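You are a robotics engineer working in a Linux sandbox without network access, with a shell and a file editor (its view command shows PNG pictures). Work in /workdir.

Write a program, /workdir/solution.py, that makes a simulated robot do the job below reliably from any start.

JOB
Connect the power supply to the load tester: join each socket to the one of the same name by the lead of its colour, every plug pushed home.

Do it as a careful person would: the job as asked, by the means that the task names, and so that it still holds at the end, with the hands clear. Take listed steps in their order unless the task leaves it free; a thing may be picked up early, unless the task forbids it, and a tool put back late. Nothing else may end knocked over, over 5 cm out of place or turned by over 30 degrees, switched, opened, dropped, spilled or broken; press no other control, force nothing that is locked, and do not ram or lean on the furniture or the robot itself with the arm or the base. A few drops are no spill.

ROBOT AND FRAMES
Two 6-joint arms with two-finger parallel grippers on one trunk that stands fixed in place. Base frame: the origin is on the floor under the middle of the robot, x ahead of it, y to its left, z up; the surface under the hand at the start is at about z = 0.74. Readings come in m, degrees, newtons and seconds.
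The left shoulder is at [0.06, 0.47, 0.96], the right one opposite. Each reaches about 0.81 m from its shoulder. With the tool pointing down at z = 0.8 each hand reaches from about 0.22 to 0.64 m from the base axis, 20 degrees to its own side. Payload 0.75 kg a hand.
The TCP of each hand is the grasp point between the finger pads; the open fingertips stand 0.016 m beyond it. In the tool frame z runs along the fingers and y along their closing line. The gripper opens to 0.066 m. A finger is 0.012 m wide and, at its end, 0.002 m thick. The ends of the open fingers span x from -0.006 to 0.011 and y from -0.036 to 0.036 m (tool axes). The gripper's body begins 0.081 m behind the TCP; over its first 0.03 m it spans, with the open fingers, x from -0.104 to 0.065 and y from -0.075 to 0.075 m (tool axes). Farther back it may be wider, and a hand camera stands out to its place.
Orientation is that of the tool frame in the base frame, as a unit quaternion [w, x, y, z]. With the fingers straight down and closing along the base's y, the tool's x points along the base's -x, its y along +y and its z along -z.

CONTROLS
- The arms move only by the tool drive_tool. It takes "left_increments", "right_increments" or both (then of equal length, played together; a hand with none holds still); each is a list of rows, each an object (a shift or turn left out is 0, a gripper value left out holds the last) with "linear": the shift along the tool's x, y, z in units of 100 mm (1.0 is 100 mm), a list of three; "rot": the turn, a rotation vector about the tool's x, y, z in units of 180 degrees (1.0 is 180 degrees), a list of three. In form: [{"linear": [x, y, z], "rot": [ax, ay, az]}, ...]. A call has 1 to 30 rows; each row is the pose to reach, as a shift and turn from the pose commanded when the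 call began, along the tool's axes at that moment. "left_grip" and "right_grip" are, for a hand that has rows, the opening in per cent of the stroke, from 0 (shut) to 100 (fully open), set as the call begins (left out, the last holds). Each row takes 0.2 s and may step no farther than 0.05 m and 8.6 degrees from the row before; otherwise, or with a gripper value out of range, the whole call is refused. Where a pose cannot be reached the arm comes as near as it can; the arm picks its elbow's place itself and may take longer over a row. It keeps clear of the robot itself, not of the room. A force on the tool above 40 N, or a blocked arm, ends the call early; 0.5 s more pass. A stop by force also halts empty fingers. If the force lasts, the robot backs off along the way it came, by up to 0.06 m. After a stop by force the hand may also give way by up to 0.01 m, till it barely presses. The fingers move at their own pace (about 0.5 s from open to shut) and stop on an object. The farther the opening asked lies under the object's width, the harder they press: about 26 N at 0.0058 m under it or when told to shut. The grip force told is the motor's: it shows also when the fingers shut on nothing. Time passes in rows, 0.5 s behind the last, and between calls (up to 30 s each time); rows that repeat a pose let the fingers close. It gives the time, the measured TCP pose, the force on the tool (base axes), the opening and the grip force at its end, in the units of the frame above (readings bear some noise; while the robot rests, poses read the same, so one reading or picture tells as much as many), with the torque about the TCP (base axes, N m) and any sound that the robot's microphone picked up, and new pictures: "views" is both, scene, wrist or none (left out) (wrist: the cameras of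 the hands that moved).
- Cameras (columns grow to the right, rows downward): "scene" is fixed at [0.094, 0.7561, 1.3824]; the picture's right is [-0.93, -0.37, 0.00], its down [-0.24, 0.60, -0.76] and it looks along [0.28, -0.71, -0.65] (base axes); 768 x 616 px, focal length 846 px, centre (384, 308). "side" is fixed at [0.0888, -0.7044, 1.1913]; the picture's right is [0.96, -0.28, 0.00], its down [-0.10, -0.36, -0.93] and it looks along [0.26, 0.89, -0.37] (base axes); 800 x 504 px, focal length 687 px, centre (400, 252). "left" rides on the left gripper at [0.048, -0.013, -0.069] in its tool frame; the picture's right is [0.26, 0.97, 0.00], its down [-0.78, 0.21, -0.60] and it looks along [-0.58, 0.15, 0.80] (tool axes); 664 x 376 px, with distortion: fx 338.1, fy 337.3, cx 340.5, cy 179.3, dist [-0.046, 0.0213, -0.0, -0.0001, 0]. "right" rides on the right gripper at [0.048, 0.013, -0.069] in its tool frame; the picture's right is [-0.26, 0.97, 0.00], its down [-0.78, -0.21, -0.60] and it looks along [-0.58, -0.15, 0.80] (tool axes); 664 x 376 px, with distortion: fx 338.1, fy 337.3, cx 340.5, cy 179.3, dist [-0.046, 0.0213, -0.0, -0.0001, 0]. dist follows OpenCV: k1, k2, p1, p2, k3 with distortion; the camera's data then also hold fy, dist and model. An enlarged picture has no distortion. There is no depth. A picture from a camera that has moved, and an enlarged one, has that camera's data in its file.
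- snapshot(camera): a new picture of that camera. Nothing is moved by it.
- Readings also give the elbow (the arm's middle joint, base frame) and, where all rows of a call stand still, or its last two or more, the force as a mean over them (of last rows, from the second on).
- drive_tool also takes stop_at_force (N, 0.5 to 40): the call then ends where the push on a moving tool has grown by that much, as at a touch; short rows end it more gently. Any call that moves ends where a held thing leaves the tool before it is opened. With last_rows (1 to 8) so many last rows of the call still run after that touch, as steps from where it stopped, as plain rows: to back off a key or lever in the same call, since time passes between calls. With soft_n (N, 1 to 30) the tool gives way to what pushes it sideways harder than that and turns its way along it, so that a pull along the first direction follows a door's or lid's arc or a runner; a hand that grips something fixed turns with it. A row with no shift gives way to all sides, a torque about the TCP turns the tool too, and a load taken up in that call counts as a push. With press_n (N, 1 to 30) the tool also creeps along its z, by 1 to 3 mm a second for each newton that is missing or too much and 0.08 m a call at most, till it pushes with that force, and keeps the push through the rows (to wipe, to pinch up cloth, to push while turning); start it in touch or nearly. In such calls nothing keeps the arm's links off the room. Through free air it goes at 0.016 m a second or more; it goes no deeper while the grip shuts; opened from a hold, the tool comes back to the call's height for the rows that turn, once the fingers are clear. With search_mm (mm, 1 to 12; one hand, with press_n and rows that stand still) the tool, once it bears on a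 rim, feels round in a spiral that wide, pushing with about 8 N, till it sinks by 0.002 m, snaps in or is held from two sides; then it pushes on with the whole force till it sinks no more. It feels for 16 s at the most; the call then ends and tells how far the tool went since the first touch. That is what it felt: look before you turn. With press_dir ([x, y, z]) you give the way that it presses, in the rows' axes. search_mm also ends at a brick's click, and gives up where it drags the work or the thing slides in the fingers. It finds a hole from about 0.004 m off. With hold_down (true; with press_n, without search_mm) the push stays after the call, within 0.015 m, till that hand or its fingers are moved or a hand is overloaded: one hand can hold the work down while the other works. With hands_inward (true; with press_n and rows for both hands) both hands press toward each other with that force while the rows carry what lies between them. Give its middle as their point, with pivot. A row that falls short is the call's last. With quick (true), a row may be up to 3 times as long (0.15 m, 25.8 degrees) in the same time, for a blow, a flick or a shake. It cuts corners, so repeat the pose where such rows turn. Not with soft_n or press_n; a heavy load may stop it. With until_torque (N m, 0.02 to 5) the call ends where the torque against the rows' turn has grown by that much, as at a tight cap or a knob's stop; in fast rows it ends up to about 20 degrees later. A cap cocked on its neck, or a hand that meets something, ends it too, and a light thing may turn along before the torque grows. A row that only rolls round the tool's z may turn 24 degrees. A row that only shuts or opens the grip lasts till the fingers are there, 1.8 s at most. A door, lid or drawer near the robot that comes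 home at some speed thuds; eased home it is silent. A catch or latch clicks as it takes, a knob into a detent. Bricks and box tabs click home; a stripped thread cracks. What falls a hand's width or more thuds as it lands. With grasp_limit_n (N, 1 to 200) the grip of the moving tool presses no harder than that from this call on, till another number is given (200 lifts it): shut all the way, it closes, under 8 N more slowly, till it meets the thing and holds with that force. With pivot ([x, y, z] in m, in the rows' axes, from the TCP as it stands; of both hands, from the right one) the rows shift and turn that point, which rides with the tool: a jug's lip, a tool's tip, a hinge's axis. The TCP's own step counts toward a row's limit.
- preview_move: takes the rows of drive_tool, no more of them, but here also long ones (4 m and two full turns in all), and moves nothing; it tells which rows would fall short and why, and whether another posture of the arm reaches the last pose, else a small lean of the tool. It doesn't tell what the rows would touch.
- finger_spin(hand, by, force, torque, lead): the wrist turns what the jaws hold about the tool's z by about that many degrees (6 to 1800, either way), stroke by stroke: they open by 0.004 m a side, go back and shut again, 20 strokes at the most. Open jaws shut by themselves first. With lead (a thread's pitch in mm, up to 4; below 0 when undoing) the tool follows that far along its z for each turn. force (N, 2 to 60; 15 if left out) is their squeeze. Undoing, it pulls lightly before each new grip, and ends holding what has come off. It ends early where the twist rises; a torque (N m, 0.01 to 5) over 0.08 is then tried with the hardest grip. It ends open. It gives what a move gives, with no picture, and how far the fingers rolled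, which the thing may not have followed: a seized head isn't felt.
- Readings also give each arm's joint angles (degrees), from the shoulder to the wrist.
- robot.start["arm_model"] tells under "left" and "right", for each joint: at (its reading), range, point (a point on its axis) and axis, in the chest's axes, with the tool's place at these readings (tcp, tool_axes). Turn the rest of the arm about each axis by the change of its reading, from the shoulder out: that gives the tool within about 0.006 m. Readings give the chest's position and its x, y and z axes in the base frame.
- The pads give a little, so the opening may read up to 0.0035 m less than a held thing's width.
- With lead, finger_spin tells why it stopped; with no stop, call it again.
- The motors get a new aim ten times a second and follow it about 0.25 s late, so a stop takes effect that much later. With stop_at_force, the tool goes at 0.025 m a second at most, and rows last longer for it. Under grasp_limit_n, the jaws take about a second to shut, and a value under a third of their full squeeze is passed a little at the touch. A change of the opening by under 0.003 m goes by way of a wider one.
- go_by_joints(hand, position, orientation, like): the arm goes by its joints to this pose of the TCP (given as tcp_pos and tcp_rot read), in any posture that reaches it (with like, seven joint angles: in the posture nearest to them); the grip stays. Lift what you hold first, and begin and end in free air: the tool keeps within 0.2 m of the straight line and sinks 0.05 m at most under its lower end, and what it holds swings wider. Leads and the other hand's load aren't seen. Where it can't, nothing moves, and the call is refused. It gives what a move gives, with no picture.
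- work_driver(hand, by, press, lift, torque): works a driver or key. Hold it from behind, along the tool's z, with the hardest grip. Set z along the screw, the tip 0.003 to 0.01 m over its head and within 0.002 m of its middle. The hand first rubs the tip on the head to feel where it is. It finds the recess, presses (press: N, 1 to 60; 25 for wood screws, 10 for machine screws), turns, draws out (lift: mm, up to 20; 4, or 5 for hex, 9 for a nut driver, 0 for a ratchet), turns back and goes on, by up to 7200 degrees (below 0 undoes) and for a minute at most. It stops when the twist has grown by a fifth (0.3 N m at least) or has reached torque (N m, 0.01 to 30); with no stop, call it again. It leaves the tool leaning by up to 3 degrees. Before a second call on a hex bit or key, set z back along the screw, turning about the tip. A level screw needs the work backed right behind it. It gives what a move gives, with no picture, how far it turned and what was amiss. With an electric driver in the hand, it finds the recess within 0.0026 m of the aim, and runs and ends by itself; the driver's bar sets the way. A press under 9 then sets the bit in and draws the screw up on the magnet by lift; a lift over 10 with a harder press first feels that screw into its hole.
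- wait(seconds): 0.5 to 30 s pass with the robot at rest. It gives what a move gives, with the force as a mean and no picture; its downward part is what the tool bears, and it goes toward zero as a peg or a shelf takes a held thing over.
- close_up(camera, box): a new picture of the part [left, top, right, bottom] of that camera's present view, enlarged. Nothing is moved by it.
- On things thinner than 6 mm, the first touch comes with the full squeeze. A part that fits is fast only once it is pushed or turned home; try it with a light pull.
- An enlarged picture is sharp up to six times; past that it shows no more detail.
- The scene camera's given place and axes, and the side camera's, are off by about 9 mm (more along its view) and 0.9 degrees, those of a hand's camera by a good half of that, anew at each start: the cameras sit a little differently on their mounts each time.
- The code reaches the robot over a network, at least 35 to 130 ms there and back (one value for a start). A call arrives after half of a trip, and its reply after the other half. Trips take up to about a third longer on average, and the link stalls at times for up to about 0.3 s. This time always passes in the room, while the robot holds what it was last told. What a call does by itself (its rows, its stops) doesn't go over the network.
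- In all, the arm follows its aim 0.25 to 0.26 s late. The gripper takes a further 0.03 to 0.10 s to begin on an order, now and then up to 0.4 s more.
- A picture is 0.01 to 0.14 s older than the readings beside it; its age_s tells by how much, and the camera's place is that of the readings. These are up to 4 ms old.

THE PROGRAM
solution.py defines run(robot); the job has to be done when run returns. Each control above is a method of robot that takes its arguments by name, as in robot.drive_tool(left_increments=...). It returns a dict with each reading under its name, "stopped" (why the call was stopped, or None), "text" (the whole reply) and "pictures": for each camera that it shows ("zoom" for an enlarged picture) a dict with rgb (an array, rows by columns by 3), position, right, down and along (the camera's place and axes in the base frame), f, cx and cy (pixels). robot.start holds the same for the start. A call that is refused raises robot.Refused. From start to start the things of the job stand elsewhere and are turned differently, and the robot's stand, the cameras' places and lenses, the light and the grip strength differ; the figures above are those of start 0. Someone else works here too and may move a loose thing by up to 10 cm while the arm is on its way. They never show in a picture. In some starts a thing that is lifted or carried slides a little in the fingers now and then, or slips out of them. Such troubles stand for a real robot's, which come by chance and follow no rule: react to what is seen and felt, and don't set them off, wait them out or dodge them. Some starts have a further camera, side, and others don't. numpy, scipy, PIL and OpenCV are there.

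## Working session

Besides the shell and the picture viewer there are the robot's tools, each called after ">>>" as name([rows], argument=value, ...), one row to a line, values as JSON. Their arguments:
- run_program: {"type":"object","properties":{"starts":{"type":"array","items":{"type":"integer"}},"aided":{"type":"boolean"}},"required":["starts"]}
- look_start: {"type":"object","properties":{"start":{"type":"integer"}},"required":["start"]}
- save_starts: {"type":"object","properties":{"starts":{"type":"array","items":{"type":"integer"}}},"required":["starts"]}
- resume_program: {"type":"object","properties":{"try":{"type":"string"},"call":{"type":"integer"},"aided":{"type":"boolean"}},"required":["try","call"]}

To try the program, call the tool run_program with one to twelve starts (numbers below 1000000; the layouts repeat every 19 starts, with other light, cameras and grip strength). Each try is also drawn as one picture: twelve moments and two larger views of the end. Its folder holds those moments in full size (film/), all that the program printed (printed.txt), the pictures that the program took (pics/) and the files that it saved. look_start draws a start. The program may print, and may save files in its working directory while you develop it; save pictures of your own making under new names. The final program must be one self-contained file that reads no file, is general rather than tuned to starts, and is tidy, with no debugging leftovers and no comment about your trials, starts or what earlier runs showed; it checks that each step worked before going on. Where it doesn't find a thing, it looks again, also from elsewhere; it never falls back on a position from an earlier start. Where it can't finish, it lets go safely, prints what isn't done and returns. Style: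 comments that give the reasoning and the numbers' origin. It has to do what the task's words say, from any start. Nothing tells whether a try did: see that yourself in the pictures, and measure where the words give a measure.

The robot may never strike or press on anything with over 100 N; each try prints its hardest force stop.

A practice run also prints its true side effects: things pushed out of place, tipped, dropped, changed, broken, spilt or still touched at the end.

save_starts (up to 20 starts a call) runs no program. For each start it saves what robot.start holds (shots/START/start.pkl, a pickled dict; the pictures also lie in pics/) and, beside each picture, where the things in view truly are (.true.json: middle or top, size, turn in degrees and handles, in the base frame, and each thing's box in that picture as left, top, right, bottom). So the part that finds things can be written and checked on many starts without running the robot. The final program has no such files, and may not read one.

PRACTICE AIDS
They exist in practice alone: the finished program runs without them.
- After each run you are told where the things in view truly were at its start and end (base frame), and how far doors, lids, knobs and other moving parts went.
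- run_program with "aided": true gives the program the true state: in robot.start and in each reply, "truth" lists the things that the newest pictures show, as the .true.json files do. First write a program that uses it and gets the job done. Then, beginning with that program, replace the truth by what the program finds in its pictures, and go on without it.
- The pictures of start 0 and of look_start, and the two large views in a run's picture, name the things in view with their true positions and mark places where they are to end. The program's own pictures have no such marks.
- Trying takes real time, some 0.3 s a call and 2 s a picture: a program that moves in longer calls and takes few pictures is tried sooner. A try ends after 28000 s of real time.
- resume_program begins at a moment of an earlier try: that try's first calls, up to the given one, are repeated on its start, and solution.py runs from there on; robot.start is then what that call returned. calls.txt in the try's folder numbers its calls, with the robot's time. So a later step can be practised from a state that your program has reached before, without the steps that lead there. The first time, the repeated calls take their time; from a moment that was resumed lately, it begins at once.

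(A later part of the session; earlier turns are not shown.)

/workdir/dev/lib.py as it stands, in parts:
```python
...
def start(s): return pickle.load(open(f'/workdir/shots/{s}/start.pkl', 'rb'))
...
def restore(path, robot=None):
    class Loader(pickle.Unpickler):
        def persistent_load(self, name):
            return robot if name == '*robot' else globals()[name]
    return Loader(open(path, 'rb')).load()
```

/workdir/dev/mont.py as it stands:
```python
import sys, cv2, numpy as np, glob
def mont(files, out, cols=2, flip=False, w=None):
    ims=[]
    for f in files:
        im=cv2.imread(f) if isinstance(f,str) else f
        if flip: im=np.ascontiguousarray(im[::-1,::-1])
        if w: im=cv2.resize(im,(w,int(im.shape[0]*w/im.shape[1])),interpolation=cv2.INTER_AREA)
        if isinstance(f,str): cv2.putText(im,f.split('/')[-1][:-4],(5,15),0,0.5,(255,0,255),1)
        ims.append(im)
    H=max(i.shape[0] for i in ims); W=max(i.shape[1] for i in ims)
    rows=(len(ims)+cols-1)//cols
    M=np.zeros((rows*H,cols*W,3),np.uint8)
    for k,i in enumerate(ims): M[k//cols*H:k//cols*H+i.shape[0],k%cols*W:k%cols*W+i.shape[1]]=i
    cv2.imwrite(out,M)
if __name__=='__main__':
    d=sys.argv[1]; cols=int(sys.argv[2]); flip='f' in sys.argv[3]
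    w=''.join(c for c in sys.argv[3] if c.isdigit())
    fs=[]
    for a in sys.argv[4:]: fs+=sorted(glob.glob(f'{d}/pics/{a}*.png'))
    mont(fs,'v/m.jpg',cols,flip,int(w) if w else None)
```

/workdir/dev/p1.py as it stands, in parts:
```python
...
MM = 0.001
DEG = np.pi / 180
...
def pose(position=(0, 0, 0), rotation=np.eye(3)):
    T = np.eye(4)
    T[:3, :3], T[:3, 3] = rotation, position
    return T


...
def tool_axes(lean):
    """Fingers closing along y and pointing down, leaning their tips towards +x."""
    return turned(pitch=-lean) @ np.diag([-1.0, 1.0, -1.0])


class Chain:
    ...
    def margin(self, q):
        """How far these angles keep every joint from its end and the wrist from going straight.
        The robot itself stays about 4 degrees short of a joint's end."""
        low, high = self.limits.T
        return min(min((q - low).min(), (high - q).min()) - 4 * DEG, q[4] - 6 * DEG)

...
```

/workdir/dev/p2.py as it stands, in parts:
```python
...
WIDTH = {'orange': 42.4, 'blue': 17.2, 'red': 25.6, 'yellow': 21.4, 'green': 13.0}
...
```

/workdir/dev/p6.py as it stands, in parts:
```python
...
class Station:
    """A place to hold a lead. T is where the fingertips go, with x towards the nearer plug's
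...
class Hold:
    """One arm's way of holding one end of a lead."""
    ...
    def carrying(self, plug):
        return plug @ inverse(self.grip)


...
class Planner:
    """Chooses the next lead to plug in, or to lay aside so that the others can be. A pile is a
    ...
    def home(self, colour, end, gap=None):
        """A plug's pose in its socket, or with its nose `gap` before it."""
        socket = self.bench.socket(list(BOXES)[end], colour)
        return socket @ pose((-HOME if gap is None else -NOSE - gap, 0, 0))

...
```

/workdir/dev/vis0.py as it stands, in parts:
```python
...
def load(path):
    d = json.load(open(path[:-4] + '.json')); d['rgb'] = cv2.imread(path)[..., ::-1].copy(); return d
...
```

```bash
cd /workdir; cat dev/old_p5.py; cat dev/rec.py; cat dev/lib.py; cat dev/t17.py
```

```text
# ---------------------------------------------------------------- handling

TIP = np.array([3.3, 0, 16]) * MM  # the middle between the fingertips, in the tool frame
NOSE = 22.6 * MM                   # from a plug's middle to the end of its nose
HOME = 12.9 * MM                   # from a plug's middle to the panel, when it is home


def grip_on(lean, height=-2.0):
    """A plug's pose in the tool frame, with the fingertips on the rear half of its body."""
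    R = tool_axes(lean)
    return inverse(pose(np.array([-2, 0, height]) * MM - R @ TIP, R))


class Hands:
    """Looking, picking and plugging in."""

    def __init__(self, robot):
        self.rig = Rig(robot)
        self.left, self.right = self.arms = self.rig.arms
        self.bench = Bench(self.arms)
        self.lying = {colour: [] for colour in COLOURS}

    def aimed(self, arm, target, R, distance):
        """The tool pose from which the camera sees `target` just below the fingertips."""
        eye = arm.mount[:3, 3]
        sight = eye + unit(np.array([9, 0, 25]) * MM - eye) * distance
        return pose(target - R @ sight, R)

    def look_from(self, goals):
        """Go to those of the poses that are in reach, and take pictures there."""
        routes = {arm: [T] for arm, T in goals.items() if arm.margin(T) > 2 * DEG}
        return self.rig.drive(routes, pace=36, hold=1, look=True) if routes else {}

    def calibrate(self):
        """Find the boxes, and learn the arms' errors by seeing them from several sides."""
        rig, bench = self.rig, self.bench
        for arm in self.arms:
            rig.sync(arm)
        seen = [rig.rest(self.arms, 3, {arm: STROKE for arm in self.arms}, look=True)]
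        for arm in self.arms:
            bench.fit_fingers(arm, [seen[0][arm]])
        # The bench lies ahead; sweep along it till both boxes have shown.
        for side in (0, 0.09, -0.09, 0.18, -0.18):
            seen.append(self.look_from({arm: self.aimed(arm, (0.49, y + side, TABLE + 0.03), tool_axes(28 * DEG), 0.28)
                                        for arm, y in zip(self.arms, (0.2, -0.07))}))
            for view in seen[-1].values():
                bench.search(view)
            if len(bench.boxes) == 2:
                break
        else:
            return False
        for yaw, lean, roll, distance in ((0, 15, 0, 0.22), (28, 22, 8, 0.22), (25, 36, -10, 0.19),
                                          (-5, 30, 0, 0.19), (-25, 36, 10, 0.21), (-28, 18, -8, 0.23)):
            R = turned(yaw * DEG, 0, roll * DEG) @ tool_axes(lean * DEG)
            seen.append(self.look_from({arm: self.aimed(arm, place(bench.boxes[box], (0, 0, 0.035)), R, distance)
                                        for arm, box in zip(self.arms, BOXES)}))
            for view in seen[-1].values():
                bench.search(view)
        for arm in self.arms:
            bench.fit_fingers(arm, [views[arm] for views in seen if arm in views])
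        bench.adjust()
        # With the errors roughly known, panels that were only partly in view count as well.
        bench.sightings = []
        for views in seen[1:]:
            for view, box in itertools.product(views.values(), BOXES):
                bench.sight(view, box, (5, 3, 1.5, 0.7))
        bench.adjust()
        return True

    def plugs_in(self, view, colour, near=None, within=0.0):
        """Loose plugs in a view, as (worth, pose), optionally only those near a place."""
        camera = view.arm.camera(view)
        view.screens = view.arm.screens(1.0) + self.bench.screens(camera)

        def wanted(point):
            return 0.1 < point[0] < 0.65 and (near is None or norm(point - near) < within)

        found = []
        for fit in find_plugs(view, camera, colour, TABLE, wanted):
            whole = len(Plug(colour).edges(inverse(fit.T)[:3, 3]).points)
            print(colour, (camera @ fit.T)[:3, 3].round(3), round(fit.likeness, 2), fit.found, fit.expected, whole, file=LOG)  # dev
            if fit.likeness > 0.55 and fit.share > 0.5 and fit.found > 0.4 * whole:
                found.append((fit.likeness + fit.found / whole - norm(fit.T[:3, 3]), camera @ fit.T))
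        return found

    def survey(self):
        """Look the table over from above and note where the loose plugs lie."""
        front, middle = self.bench.boxes['supply'][0, 3], np.mean([T[1, 3] for T in self.bench.boxes.values()])
        found, self.overview = {colour: [] for colour in COLOURS}, []
        for depth, apart, lean in ((0.27, 0.20, -12), (0.17, 0.16, -10), (0.07, 0.20, -5)):
            views = self.look_from({arm: self.aimed(arm, (front - depth, middle + side * apart, TABLE), tool_axes(lean * DEG), 0.32)
                                    for arm, side in zip(self.arms, (1, -1))})
            self.overview += views.values()
            for view, colour in itertools.product(views.values(), COLOURS):
                found[colour] += self.plugs_in(view, colour)
        for colour in COLOURS:
            self.lying[colour] = []
            for _, T in sorted(found[colour], key=lambda item: -item[0]):
                if all(norm(T[:3, 3] - other[:3, 3]) > 0.025 for other in self.lying[colour]):
                    self.lying[colour].append(T)
            self.lying[colour] = sorted(self.lying[colour][:2], key=lambda T: -T[1, 3])

    def pick(self, colour, plugs, leans):
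        """Grasp plugs, one an arm. Two looks on the way down make up for the arm's errors."""
        rig, width = self.rig, WIDTH[colour] * MM
        plugs = dict(plugs)

        def above(arm, up, back=0.0):
            return shifted(plugs[arm] @ pose((-back * MM, 0, 0)), up * MM * UP) @ inverse(grip_on(leans[arm]))

        rig.drive({arm: [above(arm, 100, 30)] for arm in plugs}, openings={arm: min(STROKE, width + 24 * MM) for arm in plugs})
        for up, back in ((42, 25), (17, 0)):
            views = rig.drive({arm: [above(arm, up, back)] for arm in plugs}, pace=15, hold=1, look=True)
            for arm, view in views.items():
                found = self.plugs_in(view, colour, plugs[arm][:3, 3], 0.03)
                if not found:
                    raise Setback(f'the {colour} plug is not where it was')
                new = max(found, key=lambda item: item[0])[1]
                print('refit', arm.hand, (step_to(plugs[arm], new) / np.r_[[MM] * 3, [DEG] * 3]).round(1), file=LOG)  # dev
                plugs[arm] = new
        rig.drive({arm: [above(arm, 15)] for arm in plugs}, pace=6, hold=1, openings={arm: width + 9 * MM for arm in plugs})
        rig.settle({arm: above(arm, 15) for arm in plugs}, 1.5, 2)
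        rig.drive({arm: [above(arm, 0)] for arm in plugs}, pace=5, hold=1)
        rig.settle({arm: above(arm, 0) for arm in plugs}, 1.2, 2)
        for arm, view in rig.rest(plugs, look=True).items():  # dev
            print('down', arm.hand, step_to(above(arm, 0), arm.tool) / U, (arm.tool @ pose(TIP))[:3, 3] * 1000, arm.force, file=LOG)  # dev
            arm.grip = inverse(arm.tool) @ plugs[arm]; self.see_grip(view, colour)  # dev
        for arm, view in rig.rest(plugs, 3, {arm: 0 for arm in plugs}, look=True).items():
            print('shut', arm.hand, step_to(above(arm, 0), arm.tool) / U, (arm.tool @ pose(TIP))[:3, 3] * 1000, arm.force, file=LOG)  # dev
            self.see_grip(view, colour)  # dev
        for arm in plugs:
            arm.grip = inverse(arm.tool) @ plugs[arm]
            print('grip', arm.hand, arm.opening, (step_to(grip_on(leans[arm]), arm.grip) / np.r_[[MM] * 3, [DEG] * 3]).round(1), file=LOG)  # dev
            # The fingers have centred the plug and squared it up.
            step = step_to(grip_on(leans[arm]), arm.grip) * (1, 0, 1, 0, 1, 0)
            arm.grip = stepped(grip_on(leans[arm]), step)

    def see_grip(self, view, colour):
        """Measure how the held plug sits. It can only slide and tip between the fingers."""
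        arm = view.arm
        view.screens = arm.screens(0.0)
        prior = inverse(arm.mount) @ arm.grip
        spread = np.diag([2 * MM, 0.3 * MM, 1.5 * MM, 0.7 * DEG, 3 * DEG, 0.7 * DEG]) ** 2
        fit = fit_edges(view, Plug(colour), prior, prior, spread, (3, 1.5, 0.8, 0.5))
        print('held', arm.hand, fit.found, fit.expected, step_to(prior, fit.T) / U, 'tip in plug', place(inverse(arm.mount @ fit.T), TIP) / MM, 'lean', round(np.arctan2(*(arm.mount @ fit.T)[[2, 0], 0] * (1, -1)) / DEG, 1), file=LOG)  # dev
        SHOWN.append((view, [fit]))  # dev
        if fit.share > 0.5:
            arm.grip = arm.mount @ fit.T
        view.screens = arm.screens(1.0) + [(part, inverse(fit.T), 0.6) for part in Plug(colour).parts]
        return fit


import io, pickle, traceback, time, os
LOG, SHOWN = io.StringIO(), []
U = np.r_[[MM] * 3, [DEG] * 3]
np.set_printoptions(precision=2, suppress=True, linewidth=220)


class Recorder:
    def __init__(self, robot):
        self.robot, self.start, self.Refused = robot, robot.start, robot.Refused
        self.calls = [('start', {}, self.slim(robot.start))]
        self.waited, self.t0 = 0.0, time.time()

    def slim(self, reply):
        out = dict(reply)
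        out['pictures'] = {k: {a: b for a, b in p.items() if a != 'rgb'} for k, p in (reply.get('pictures') or {}).items()}
        return out

    def __getattr__(self, name):
        def call(**kw):
            t = time.time()
            try:
                reply = getattr(self.robot, name)(**kw)
            except self.Refused as e:
                self.calls.append((name, pickle.loads(pickle.dumps(kw)), str(e)))
                print(f'#{len(self.calls) - 1} {name} REFUSED {e}'[:300], file=LOG)
                raise
            t = time.time() - t
            self.waited += t
            self.calls.append((name, pickle.loads(pickle.dumps(kw)), self.slim(reply)))
            extra = [f'{k}: {v}'[:260] for k, v in reply.items() if isinstance(v, str) and k != 'text']
            print(f"#{len(self.calls) - 1} t={reply.get('time_s')} {name} [{t:.1f}s]", *([list(reply['pictures'])] if reply.get('pictures') else []), *extra, file=LOG)
            return reply
        return call


class _Saver(pickle.Pickler):
    def persistent_id(self, obj):
        if isinstance(obj, type) and globals().get(obj.__name__) is obj and obj.__module__ == __name__:
            return obj.__name__
        if isinstance(obj, Recorder):
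            return '*robot'


def checkpoint(H, tag=''):
    if 'REPLAY' not in globals():
        with open(f'cp_{len(H.rig.robot.calls) - 1:03d}{tag}.pkl', 'wb') as f:
            _Saver(f).dump(H)


def restore(path, robot):
    class Loader(pickle.Unpickler):
        def persistent_load(self, name):
            return robot if name == '*robot' else globals()[name]
    return Loader(open(path, 'rb')).load()


_run = run


def run(robot):
    rec = Recorder(robot)
    try:
        _run(rec)
    except Exception:
        print(traceback.format_exc()[-1200:])
    finally:
        print(f'real {time.time() - rec.t0:.0f}s, in calls {rec.waited:.0f}s, calls {len(rec.calls)}', file=LOG)
        if 'REPLAY' not in globals():
            pickle.dump(rec.calls, open('calls.pkl', 'wb'))
            open('log.txt', 'w').write(LOG.getvalue())


def which_start(robot):
    import json
    T = json.load(open('/workdir/dev/starts.json'))
    return int(min(T, key=lambda s: norm(np.array(T[s]) - np.r_[robot.start['left_tcp_pos'], robot.start['right_tcp_pos']])))
import glob, json, pickle, sys, io
sys.path.insert(0, "/workdir/dev"); LOG, SHOWN = io.StringIO(), []
for _f in sorted(glob.glob('/workdir/dev/p[0-9]*.py')):
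    exec(compile(open(_f).read(), _f, 'exec'))
np.set_printoptions(precision=2, suppress=True, linewidth=200)
def loadpic(path):
    d = json.load(open(path[:-4] + '.json')); d['rgb'] = cv2.imread(path)[..., ::-1].copy(); return d
def start(s): return pickle.load(open(f'/workdir/shots/{s}/start.pkl', 'rb'))
def readpose(r, h):
    q = r[h + '_tcp_rot']; return pose(r[h + '_tcp_pos'], Rotation.from_quat([*q[1:], q[0]]).as_matrix())
def show(step): return np.r_[step[:3] / MM, step[3:] / DEG]
from mont import mont
def overlay(view, fits, s=1, crop=None):
    im = cv2.resize(np.uint8(view.rgb)[..., ::-1], None, fx=s, fy=s, interpolation=cv2.INTER_CUBIC); allp = []
    for f in fits:
        if not hasattr(f, 'edges'): continue
        uv = (view.project(place(f.T, f.edges.points)) + 0.5) * s - 0.5; allp.append(uv)
        for p, h in zip(uv, f.hit): cv2.circle(im, tuple(int(round(x * 8)) for x in p), 8, (255, 255, 0) if h else (255, 0, 255), -1, cv2.LINE_AA, 3)
    if crop and allp:
        p = np.concatenate(allp); c = (p.min(0) + p.max(0)) / 2; r = max(p.max(0) - p.min(0)) * 0.5 * 1.6
        M = np.array([[crop / 2 / r, 0, crop / 2 - c[0] * crop / 2 / r], [0, crop / 2 / r, crop / 2 - c[1] * crop / 2 / r]]); im = cv2.warpAffine(im, M, (crop, crop))
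    return im
U = np.r_[[MM] * 3, [DEG] * 3]
def restore(path, robot=None):
    class Loader(pickle.Unpickler):
        def persistent_load(self, name):
            return robot if name == '*robot' else globals()[name]
    return Loader(open(path, 'rb')).load()
exec(open('/workdir/dev/lib.py').read())
import time
ims=[]
for n in map(int,sys.argv[1:]):
    H=restore(glob.glob(f'runs/010_start{n}/cp_*.pkl')[0]); b=H.bench
    for v in H.overview: v.screens=v.arm.screens(2.0)+b.screens(v.arm.camera(v))
    t=time.time(); mid=np.mean([T[1,3] for T in b.boxes.values()])
    ch=Chart(H.overview,(0.14,mid-0.42),(0.46,0.84)); t1=time.time()
    pile=ch.piled([ch.lead(c,H.lying[c]) for c in COLOURS]); t2=time.time()
    pl=Planner(H.arms,b); st=pl.next_step(pile,()); t3=time.time()
    (cost,plan),nv=pl.last
    print(n,'t %.1f %.1f %.1f'%(t1-t,t2-t1,t3-t2),'pile',''.join(l.colour[0] for l in pile),'pluggers',''.join(pl.plugger(c,1).hand[0] for c in COLOURS),'spots',[len(pl.spots(c)) for c in COLOURS],'awk',np.array([pl.awkward(l) for l in pile]),'cost %.2f'%cost,nv,' '.join(l.colour[0]+('>' if s else '') for l,s in plan))
    im=cv2.resize(np.uint8(ch.rgb)[::-1,::-1,::-1],None,fx=1.5,fy=1.5); h,w=im.shape[:2]
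    px=lambda p:np.int32(np.c_[w-((p[:,1]-ch.corner[1])/ch.CELL+0.5)*1.5,h-((p[:,0]-ch.corner[0])/ch.CELL+0.5)*1.5]*8)
    C=dict(orange=(0,120,255),blue=(255,60,0),red=(0,0,255),yellow=(0,255,255),green=(0,200,0))
    for l in pile: cv2.polylines(im,[px(l.cable)],False,(255,255,255),1,cv2.LINE_AA,3)
    for l in pl.loops.values(): cv2.polylines(im,[px(l.cable)],False,C[l.colour],1,cv2.LINE_AA,3)
    for l,s in plan:
        if s:
            cv2.polylines(im,[px(s.cable)],False,C[l.colour],2,cv2.LINE_AA,3)
            for p in px(s.beads[81:]): cv2.circle(im,tuple(map(int,p)),10,C[l.colour],-1,cv2.LINE_AA,3)
    cv2.putText(im,f"{n} {cost:.1f} "+' '.join(l.colour[0]+('>' if s else '') for l,s in plan),(5,15),0,0.55,(0,255,255),1); ims.append(im)
mont(ims,'v/m.jpg',3)
```

```bash
cd /workdir; cat dev/e12.py; cat dev/e13.py; cat dev/replay.py dev/mont.py; ls runs | tail -20
```

```text
def elastica(theta, L=0.421):
    # tip of a cantilever bent by theta under a force along its root's direction
    from scipy.special import ellipk, ellipe
    m = np.sin(theta / 2) ** 2
    return L * (2 * ellipe(m) / ellipk(m) - 1), L * 2 * np.sqrt(m) / ellipk(m)


def run(robot):
    H = Hands(robot); rig, bench = H.rig, H.bench
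    H.calibrate(); H.survey(); H.overview = []
    x, y = bench.boxes['supply'][:2, 3]
    o = H.lying['orange'][0][:2, 3]
    table = {7: (0.527, 0.293, 'orange', 105), 12: (0.52, 0.248, 'green', 105), 9: (0.474, 0.194, 'red', 110)}
    colour, theta = None, None
    for k, (a, b, c, t) in table.items():
        if abs(x - a) < 0.012 and abs(y - b) < 0.012: colour, theta = c, t
    if colour is None:
        colour, theta = ('yellow', 100) if H.lying['yellow'][0][0, 3] > 0.45 else ('blue', 115) if H.lying['yellow'][0][1, 3] < 0.3 else ('orange', 90)
    print(colour, theta)
    plugs = dict(zip(H.arms, H.lying[colour])); leans = {a: 24 * DEG for a in H.arms}
    H.pick(colour, plugs, leans)
    L, R = H.arms
    S = bench.socket('supply', colour)
    def at(gap, y=0, z=0):
        return S @ pose((-NOSE - gap * MM, y * MM, (z + 1.5) * MM)) @ inverse(L.grip)
    d, l = elastica(theta * DEG)
    spot = pose((S[0, 3] - 0.034 - d, S[1, 3] - l, TABLE + 6.5 * MM), turned((theta - 180) * DEG))
    views = rig.drive({a: [shifted(a.tool, (0, s * 0.005, 0.07))] for a, s in zip(H.arms, (-1, 1))}, pace=15, look=True)
    for v in views.values(): H.see_grip(v, colour)
    above = shifted(spot, 0.06 * UP) @ inverse(R.grip)
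    rig.drive({L: [at(30, 0, 50), at(20)], R: [above]}, pace=20)
    def rel(): return step_to(S, L.tool @ L.grip @ pose((NOSE, 0, 0))) / U
    def look(views):
        nonlocal S
        H.see_grip(views[L], colour)
        S = bench.sight(views[L], 'supply')[0] @ pose(socket_at('supply', colour))
        print('rel', rel(), file=LOG)
    look(rig.rest([L], look=True))
    for y, z in [(0, 0), (0, 0), (1, 0), (-1, 0), (0, 1), (0, -1)]:
        look(rig.drive({L: [at(8, y, z)]}, pace=4, hold=1, look=True))
        rig.drive({L: [at(4.5, y, z)]}, pace=2, hold=1)
        rig.drive({L: [at(1.5, y, z)]}, pace=2, hold=1)
        print('TRY', y, z, rel(), file=LOG)
        gaps, F = (0, -1.5, -3, -4, -4, -4), (0, 0, 1, 2, 3, 3)
        rig.send({L: L.commands([at(g, y, z) for g in gaps], np.outer(F, S[:3, 0]))})
        print('GOT', rel(), L.force, file=LOG)
        if rel()[0] > 0.3: break
        rig.drive({L: [at(14, y, z)]}, pace=5, hold=1)
    for f in (4, 7, 10, 13, 16, 19, 22):
        rig.send({L: L.commands([at(-9.7)] * 2, np.outer((f, f), S[:3, 0]))})
        print('PUSH', f, rel(), L.force, file=LOG)
        if rig.reply.get('heard'): break
    print('heard', rig.reply.get('heard'), f)
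    rig.send({L: L.commands([L.tool] * 3, np.outer((f / 2, 0, 0), S[:3, 0]))})
    rig.rest([L], 3, {L: (WIDTH[colour] + 8) * MM})
    rig.drive({L: [stepped(L.tool, np.array([0, 0, -0.05, 0, 0, 0])), pose((0.33, 0.33, 0.95), tool_axes(0))]}, pace=20)
    rig.drive({R: [shifted(spot, 0.012 * UP) @ inverse(R.grip)]}, pace=10, hold=1)
    rig.drive({R: [spot @ inverse(R.grip)]}, pace=4, hold=1, look=True, touching=True)
    print('laid at', (R.tool @ R.grip)[:3, 3] * 1000, round(heading(R.tool @ R.grip) / DEG), 'socket', S[:3, 3] * 1000)
    for w in (4, 12, 24): rig.rest([R], 3, {R: (WIDTH[colour] + w) * MM}, look=True)
    rig.drive({R: [stepped(R.tool, np.array([0, 0, -0.04, 0, 0, 0]))]}, pace=8, look=True)
    rig.drive({R: [pose((0.33, -0.3, 0.95), tool_axes(0))]}, pace=20)
    robot.wait(seconds=8)
    # how near the two hands may come
    for apart, lean_l, lean_r in ((0.02, 24, -35), (0.02, 30, -25), (0.05, 24, -35), (0.1, 24, -35)):
        P0 = pose((0.33, -0.03, 0.85), turned(-90 * DEG))
        def rows(a, lean, xs): return [{'linear': (s[:3] * 10).tolist(), 'rot': (s[3:] / np.pi).tolist()} for s in
            [step_to(a.command, P0 @ pose((x, 0, 0), tool_axes(lean * DEG)) @ pose(-TIP)) for x in xs]]
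        r = robot.preview_move(left_increments=rows(L, lean_l, np.linspace(-0.2, 0, 21)), right_increments=rows(R, lean_r, [apart] * 21))
        print('P', apart, lean_l, lean_r, r['text'][:400], file=LOG)


def run(robot):
    H = Hands(robot); rig, bench = H.rig, H.bench
    H.calibrate(); H.survey(); H.overview = []
    n = which_start(robot)
    colour = {9: 'red', 1: 'red', 12: 'green', 8: 'blue', 6: 'yellow', 10: 'green', 2: 'red', 0: 'blue'}[n]
    rng = np.random.default_rng(n)
    plugs = dict(zip(H.arms, H.lying[colour])); leans = {a: 24 * DEG for a in H.arms}
    H.pick(colour, plugs, leans)
    box = dict(zip(H.arms, BOXES))
    def at(arm, x, y=0, z=0):
        return S[arm] @ pose((-NOSE + x * MM, y * MM, z * MM)) @ inverse(arm.grip)
    S = {a: bench.socket(box[a], colour) for a in H.arms}
    views = rig.drive({a: [shifted(a.tool, (0, s * 0.005, 0.07))] for a, s in zip(H.arms, (-1, 1))}, pace=15, look=True)
    for v in views.values(): H.see_grip(v, colour)
    rig.drive({a: [at(a, -30, 0, 50), at(a, -20)] for a in H.arms}, pace=20)
    def rel(a): return step_to(S[a], a.tool @ a.grip @ pose((NOSE, 0, 0))) / U
    def look(views):
        for a, v in views.items():
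            H.see_grip(v, colour)
            S[a] = bench.sight(v, box[a])[0] @ pose(socket_at(box[a], colour))
    look(rig.rest(H.arms, look=True))
    def push(xs, Fs, yz):
        rig.send({a: a.commands([at(a, x + yz[a][0], *yz[a][1:]) for x in xs], np.array(Fs, float) @ S[a][:3, :3].T) for a in H.arms})
    for k in range(24):
        policy = 'ABC'[k % 3]
        off = {a: (0, rng.uniform(-1.8, 1.8), rng.uniform(-0.3, 2.9)) for a in H.arms}
        look(rig.drive({a: [at(a, -8, *off[a][1:])] for a in H.arms}, pace=4, hold=1, look=True))
        rig.drive({a: [at(a, -4.5, *off[a][1:])] for a in H.arms}, pace=2, hold=1)
        rig.drive({a: [at(a, -1.8, *off[a][1:])] for a in H.arms}, pace=2, hold=1)
        rec = {a: [rel(a)[:3]] for a in H.arms}
        if policy == 'A': push((0, 1.5, 3, 4, 4, 4), [(f, 0, 0) for f in (0, 0, 1, 2, 3, 3)], off)
        else: push((-0.5, 0, 0.3, 0.5, 0.5), [(f, 0, 0) for f in (0, 1.5, 4, 7, 7)], off)
        for a in H.arms: rec[a] += [rel(a)[:3], a.force]
        here = {a: rel(a)[:3] for a in H.arms}
        if policy == 'C': push([1.2] * 6, [(9, 2.5, 0), (9, 2.5, 2.5), (9, -2.5, 2.5), (9, -2.5, -2.5), (9, 2.5, -2.5), (9, 0, 0)], here)
        else: push([1.2] * 2, [(9, 0, 0)] * 2, here)
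        for a in H.arms: print('T', n, colour, a.hand, policy, *np.r_[off[a][1:], np.concatenate(rec[a]), rel(a)[:3], a.force].round(2), rig.reply.get('heard'), file=LOG)
        here = {a: rel(a)[:3] for a in H.arms}
        push([0, -1, -2.5, -4], [(0, 0, 0), (-1, 0, 0), (-1, 0, 0), (0, 0, 0)], here)
        rig.drive({a: [at(a, -14, *off[a][1:])] for a in H.arms}, pace=5, hold=1, touching=True)
        if min(a.opening for a in H.arms) < 0.008: break
"""replay(run dir[, source]) runs a program against a try's recorded replies and returns its globals."""
import pickle, os, sys, json, cv2, numpy as np
class Over(BaseException): pass
class Replay:
    class Refused(Exception): pass
    def __init__(self, d, upto=None):
        self.d, self.calls, self.k, self.upto = d, pickle.load(open(d + '/calls.pkl', 'rb')), 0, upto
        import glob
        self.files = {}
        for cam in ('left', 'right', 'scene', 'side', 'zoom'):
            fs = sorted(glob.glob(f'{d}/pics/*_{cam}.png'), key=lambda f: int(os.path.basename(f).split('_')[0]))
            ks = [k for k, c in enumerate(self.calls) if isinstance(c[2], dict) and cam in c[2]['pictures']]
            self.files.update({(k, cam): f for k, f in zip(ks[::-1], fs[::-1])})
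        self.start = self.full(0)
    def full(self, k):
        r = dict(self.calls[k][2]); r['pictures'] = {n: dict(p) for n, p in r['pictures'].items()}
        for n, p in r['pictures'].items():
            im = cv2.imread(self.files[k, n]) if (k, n) in self.files else None
            p['rgb'] = im[..., ::-1].copy() if im is not None else np.zeros((376, 664, 3), np.uint8)
        return r
    def __getattr__(self, name):
        def call(**kw):
            self.k += 1
            if self.k >= len(self.calls) or (self.upto and self.k > self.upto): raise Over
            if self.calls[self.k][0] != name: print('DIVERGED at', self.k, name, self.calls[self.k][0]); raise Over
            if isinstance(self.calls[self.k][2], str): raise self.Refused(self.calls[self.k][2])
            return self.full(self.k)
        return call
def replay(d, src=None, upto=None, hook=None):
    G = {'__name__': 'sol', 'REPLAY': True}
    exec(compile(open(src or d + '/solution.py').read(), 'sol', 'exec'), G)
    if hook: hook(G)
    R = Replay(d, upto)
    try: G['run'](R)
    except Over: pass
    return G
import sys, cv2, numpy as np, glob
def mont(files, out, cols=2, flip=False, w=None):
    ims=[]
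    for f in files:
        im=cv2.imread(f) if isinstance(f,str) else f
        if flip: im=np.ascontiguousarray(im[::-1,::-1])
        if w: im=cv2.resize(im,(w,int(im.shape[0]*w/im.shape[1])),interpolation=cv2.INTER_AREA)
        if isinstance(f,str): cv2.putText(im,f.split('/')[-1][:-4],(5,15),0,0.5,(255,0,255),1)
        ims.append(im)
    H=max(i.shape[0] for i in ims); W=max(i.shape[1] for i in ims)
    rows=(len(ims)+cols-1)//cols
    M=np.zeros((rows*H,cols*W,3),np.uint8)
    for k,i in enumerate(ims): M[k//cols*H:k//cols*H+i.shape[0],k%cols*W:k%cols*W+i.shape[1]]=i
    cv2.imwrite(out,M)
if __name__=='__main__':
    d=sys.argv[1]; cols=int(sys.argv[2]); flip='f' in sys.argv[3]
    w=''.join(c for c in sys.argv[3] if c.isdigit())
    fs=[]
    for a in sys.argv[4:]: fs+=sorted(glob.glob(f'{d}/pics/{a}*.png'))
    mont(fs,'v/m.jpg',cols,flip,int(w) if w else None)
010_start7
010_start8
010_start9
011_start0
011_start1
011_start6
011_start9
012_start5
013_start1
013_start12
013_start4
013_start7
013_start8
013_start9
014_start1
014_start10
014_start12
014_start2
014_start6
014_start9
```

```bash
cd /workdir; export OMP_NUM_THREADS=1 OPENBLAS_NUM_THREADS=1; time python3 dev/t17.py 0 1 2 3 4 6 7 8 9 10 11 12
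```

```text
0 t 1.0 0.7 9.9 pile obryg pluggers lrrrr spots [53, 53, 53, 39, 47] awk [ 1.49  0.67  0.   10.92 10.25] cost 21.77 80 r b> y>
1 t 1.0 1.1 13.3 pile obryg pluggers rrrrr spots [76, 72, 72, 55, 66] awk [10.    0.    0.    0.59 20.  ] cost 14.17 80 b y> g>
2 t 1.1 1.0 10.7 pile obryg pluggers rrrrr spots [72, 72, 72, 54, 64] awk [10.    0.01  0.   20.    0.43] cost 13.33 80 g> r y>
3 t 1.1 0.7 9.8 pile obrgy pluggers rrrrr spots [52, 56, 56, 40, 48] awk [20.   10.    0.16  0.9  10.08] cost 20.09 80 y> r> g> o>
4 t 1.0 0.7 7.8 pile obrgy pluggers rrrrr spots [76, 75, 75, 53, 63] awk [10.   10.21  0.   10.   10.  ] cost 16.74 80 y> r b> g> o>
6 t 1.0 0.6 5.5 pile obryg pluggers rrrrr spots [56, 56, 55, 40, 47] awk [10.08  0.08 10.04  0.    0.08] cost 4.54 21 y> r> r b o>
7 t 0.7 0.7 8.7 pile obyrg pluggers lrrlr spots [72, 17, 67, 56, 57] awk [ 0.   10.    0.15  0.   20.  ] cost 4.64 44 b> r> b g>
8 t 1.0 0.7 8.6 pile obryg pluggers rrrrr spots [76, 72, 72, 53, 59] awk [10.    0.01  0.    0.03 20.  ] cost 13.02 80 b y> g> r g o
9 t 1.0 0.7 6.6 pile obryg pluggers rrrrr spots [52, 52, 52, 41, 43] awk [0.29 0.08 0.01 0.01 0.17] cost 3.04 6 b y>
10 t 0.9 0.9 5.9 pile obryg pluggers rrrrr spots [56, 56, 56, 40, 45] awk [10.08  0.03  0.   20.    0.11] cost 3.96 28 o> y>
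11 t 1.2 0.9 10.1 pile obyrg pluggers rrrrr spots [72, 72, 72, 54, 61] awk [10.    0.01  0.44  0.   10.14] cost 15.17 80 g> r> y> r b>
12 t 1.0 0.7 8.1 pile obryg pluggers lrrrr spots [72, 71, 72, 34, 61] awk [ 0.08  0.    0.   20.    0.13] cost 4.38 80 g> y>
real	2m8.025s
user	2m5.631s
sys	0m2.048s
```

View /workdir/start0/pics/000_scene.png

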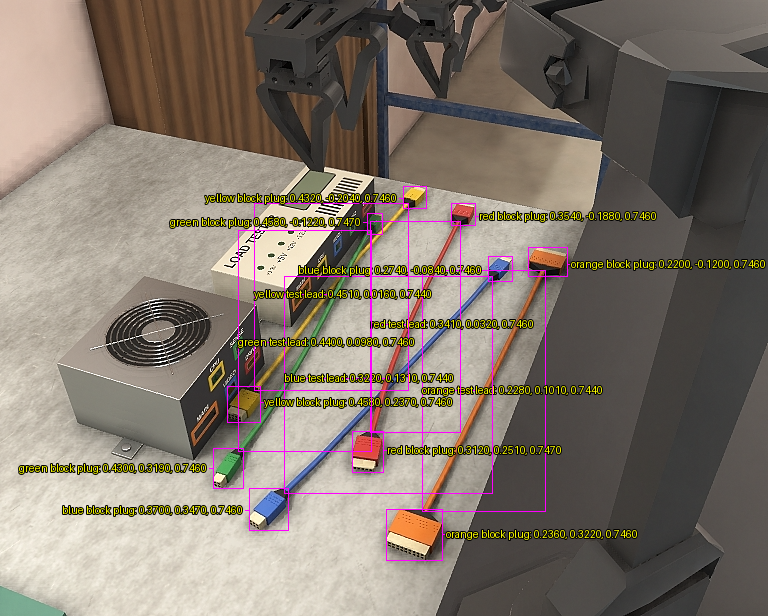

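```bash
cd /workdir; export OMP_NUM_THREADS=1 OPENBLAS_NUM_THREADS=1; cat > dev/t18.py <<'E'
exec(open('/workdir/dev/lib.py').read())
for n in (0,1,2,3,4,6,7,8,9,10,11,12):
    H=restore(glob.glob(f'runs/010_start{n}/cp_*.pkl')[0]); b=H.bench
    pl=Planner(H.arms,b)
    print(n,'supply',b.boxes['supply'][:2,3],'tester',b.boxes['tester'][:2,3])
    for c in ('orange','yellow','blue'):
        out=[]
        for arm in H.arms:
            row=[]
            for lean in (12,18,24,30,35,42):
                st=Station(pl.home(c,1) @ pose((-2 * MM, 0, -2 * MM)), (2, 0, 2), WIDTH[c] * MM, 0.0)
                h=Hold(arm,c,st,lean*DEG,tool_axes(lean*DEG))
                row.append(arm.margin(h.carrying(pl.home(c,1)))/DEG)
            out.append(np.round(row))
        print('   ',c,pl.home(c,1)[:2,3],*out)
E
python3 dev/t18.py; python3 - <<'E'
import pickle,numpy as np
s=pickle.load(open('/workdir/shots/0/start.pkl','rb'))
print(s['arm_model']['right'])
E
```

```text
0 supply [0.48 0.24] tester [ 0.47 -0.03]
    orange [0.46 0.07] [17. 19. 21. 22. 22. 22.] [-57. -57. -57. -57. -57.  -9.]
    yellow [0.46 0.02] [ 6. 10. 12. 13. 14. 14.] [-7.  1.  4.  6.  7.  8.]
    blue [ 0.46 -0.03] [-57.  -8.  -0.   3.   4.   5.] [10. 12. 14. 16. 16. 16.]
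1 supply [0.53 0.2 ] tester [ 0.53 -0.08]
    orange [0.52 0.02] [-57.  -1.   4.   7.   8.   9.] [-57. -57. -57.  -8.  -3.  -0.]
    yellow [ 0.52 -0.03] [-57. -57. -57. -57. -57.  -5.] [-3.  3.  7. 10. 11. 12.]
    blue [ 0.52 -0.08] [-57. -57. -57. -57. -57. -57.] [10. 13. 16. 17. 18. 18.]
2 supply [0.52 0.19] tester [ 0.53 -0.07]
    orange [0.51 0.03] [-5.  2.  6.  8.  9. 10.] [-57. -57. -57. -11.  -4.  -1.]
    yellow [ 0.51 -0.03] [-57. -57. -57. -57.  -6.  -3.] [-6.  2.  6.  9. 10. 11.]
    blue [ 0.51 -0.08] [-57. -57. -57. -57. -57. -57.] [ 9. 13. 15. 17. 18. 18.]
3 supply [0.47 0.19] tester [ 0.48 -0.08]
    orange [0.47 0.02] [ 7. 10. 12. 14. 14. 14.] [-57.  -4.   2.   5.   7.   8.]
    yellow [ 0.47 -0.03] [-57. -57.  -3.   1.   3.   4.] [ 9. 13. 15. 17. 17. 17.]
    blue [ 0.47 -0.08] [-57. -57. -57. -57. -57. -57.] [18. 20. 22. 23. 24. 24.]
4 supply [0.52 0.2 ] tester [ 0.52 -0.08]
    orange [0.51 0.02] [-57.   0.   4.   7.   8.   9.] [-57. -57. -57.  -7.  -3.  -0.]
    yellow [ 0.51 -0.03] [-57. -57. -57. -57.  -9.  -4.] [-4.  3.  7.  9. 11. 11.]
    blue [ 0.51 -0.08] [-57. -57. -57. -57. -57. -57.] [ 9. 13. 15. 17. 18. 18.]
6 supply [0.47 0.1 ] tester [ 0.47 -0.17]
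    orange [ 0.46 -0.07] [-57. -57. -57. -57. -57. -10.] [16. 19. 20. 21. 22. 22.]
    yellow [ 0.46 -0.13] [-57. -57. -57. -57. -57. -57.] [24. 26. 27. 28. 27. 28.]
    blue [ 0.46 -0.18] [-57. -57. -57. -57. -57. -57.] [29. 31. 26. 22. 22. 24.]
7 supply [0.53 0.29] tester [0.53 0.02]
    orange [0.51 0.12] [16. 18. 20. 22. 22. 22.] [-57. -57. -57. -57. -57. -57.]
    yellow [0.51 0.06] [ 6. 10. 13. 14. 15. 16.] [-57. -57. -57. -57. -57. -57.]
    blue [0.51 0.01] [-57.  -3.   3.   6.   7.   8.] [-57. -57. -57.  -3.   0.   2.]
8 supply [0.53 0.19] tester [ 0.53 -0.08]
    orange [0.51 0.02] [-57.  -2.   4.   6.   8.   9.] [-57. -57. -57.  -6.  -2.   1.]
    yellow [ 0.51 -0.04] [-57. -57. -57. -57. -12.  -5.] [-1.  5.  8. 10. 11. 12.]
    blue [ 0.51 -0.09] [-57. -57. -57. -57. -57. -57.] [11. 14. 16. 18. 18. 19.]
9 supply [0.47 0.19] tester [ 0.48 -0.08]
    orange [0.46 0.02] [ 7. 10. 13. 14. 15. 15.] [-57.  -2.   3.   5.   7.   7.]
    yellow [ 0.46 -0.03] [-57. -57.  -2.   2.   3.   4.] [10. 13. 15. 16. 17. 17.]
    blue [ 0.46 -0.08] [-57. -57. -57. -57. -57. -57.] [18. 20. 22. 23. 23. 23.]
10 supply [0.47 0.19] tester [ 0.47 -0.07]
    orange [0.46 0.03] [ 9. 12. 14. 15. 16. 15.] [-57.  -3.   2.   5.   6.   7.]
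    yellow [ 0.46 -0.03] [-57.  -3.   1.   4.   5.   6.] [ 9. 12. 14. 16. 16. 16.]
    blue [ 0.46 -0.08] [-57. -57. -57. -57. -57. -12.] [18. 20. 22. 23. 23. 23.]
11 supply [0.53 0.2 ] tester [ 0.53 -0.07]
    orange [0.52 0.03] [-57.   1.   5.   8.   9.  10.] [-57. -57. -57. -57.  -5.  -1.]
    yellow [ 0.52 -0.03] [-57. -57. -57. -57.  -8.  -3.] [-7.  2.  6.  9. 10. 11.]
    blue [ 0.52 -0.08] [-57. -57. -57. -57. -57. -57.] [ 9. 12. 15. 16. 17. 18.]
12 supply [0.52 0.25] tester [ 0.52 -0.03]
    orange [0.51 0.07] [ 8. 11. 14. 16. 16. 17.] [-57. -57. -57. -57. -57. -57.]
    yellow [0.51 0.01] [-57.  -3.   3.   6.   7.   8.] [-57. -57.  -4.   1.   3.   4.]
    blue [ 0.51 -0.04] [-57. -57. -57. -57.  -9.  -4.] [ 2.  7. 10. 12. 13. 13.]
{'at': [54.82, 29.57, 0.0, 58.34, -0.01, 93.07, 54.47], 'range': [[-175.0, 175.0], [-104.0, 70.0], [0.0, 0.0], [2.0, 178.0], [-175.0, 175.0], [-105.0, 126.0], [-175.0, 175.0]], 'point': [[0.06, -0.47, -0.0481], [0.06, -0.47, 0.0], [0.06, -0.47, 0.0], [0.1751, -0.3067, 0.2316], [0.2903, -0.1433, 0.2389], [0.3478, -0.0616, 0.2425], [0.3468, -0.0631, 0.1378]], 'axis': [[0.0, 0.0, 1.0], [-0.8174, 0.5761, 0.0], [0.0, 0.0, 0.0], [-0.8174, 0.5761, 0.0], [0.5757, 0.8168, 0.0365], [-0.8174, 0.5761, -0.0002], [-0.0097, -0.0141, -0.9999]], 'slides': [False, False, False, False, False, False, False], 'tcp': [0.346, -0.0644, 0.0428], 'tool_axes': [[-0.9999, -0.0053, 0.009], [-0.0054, 0.9999, -0.014], [-0.0089, -0.0141, -0.9999]]}
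```

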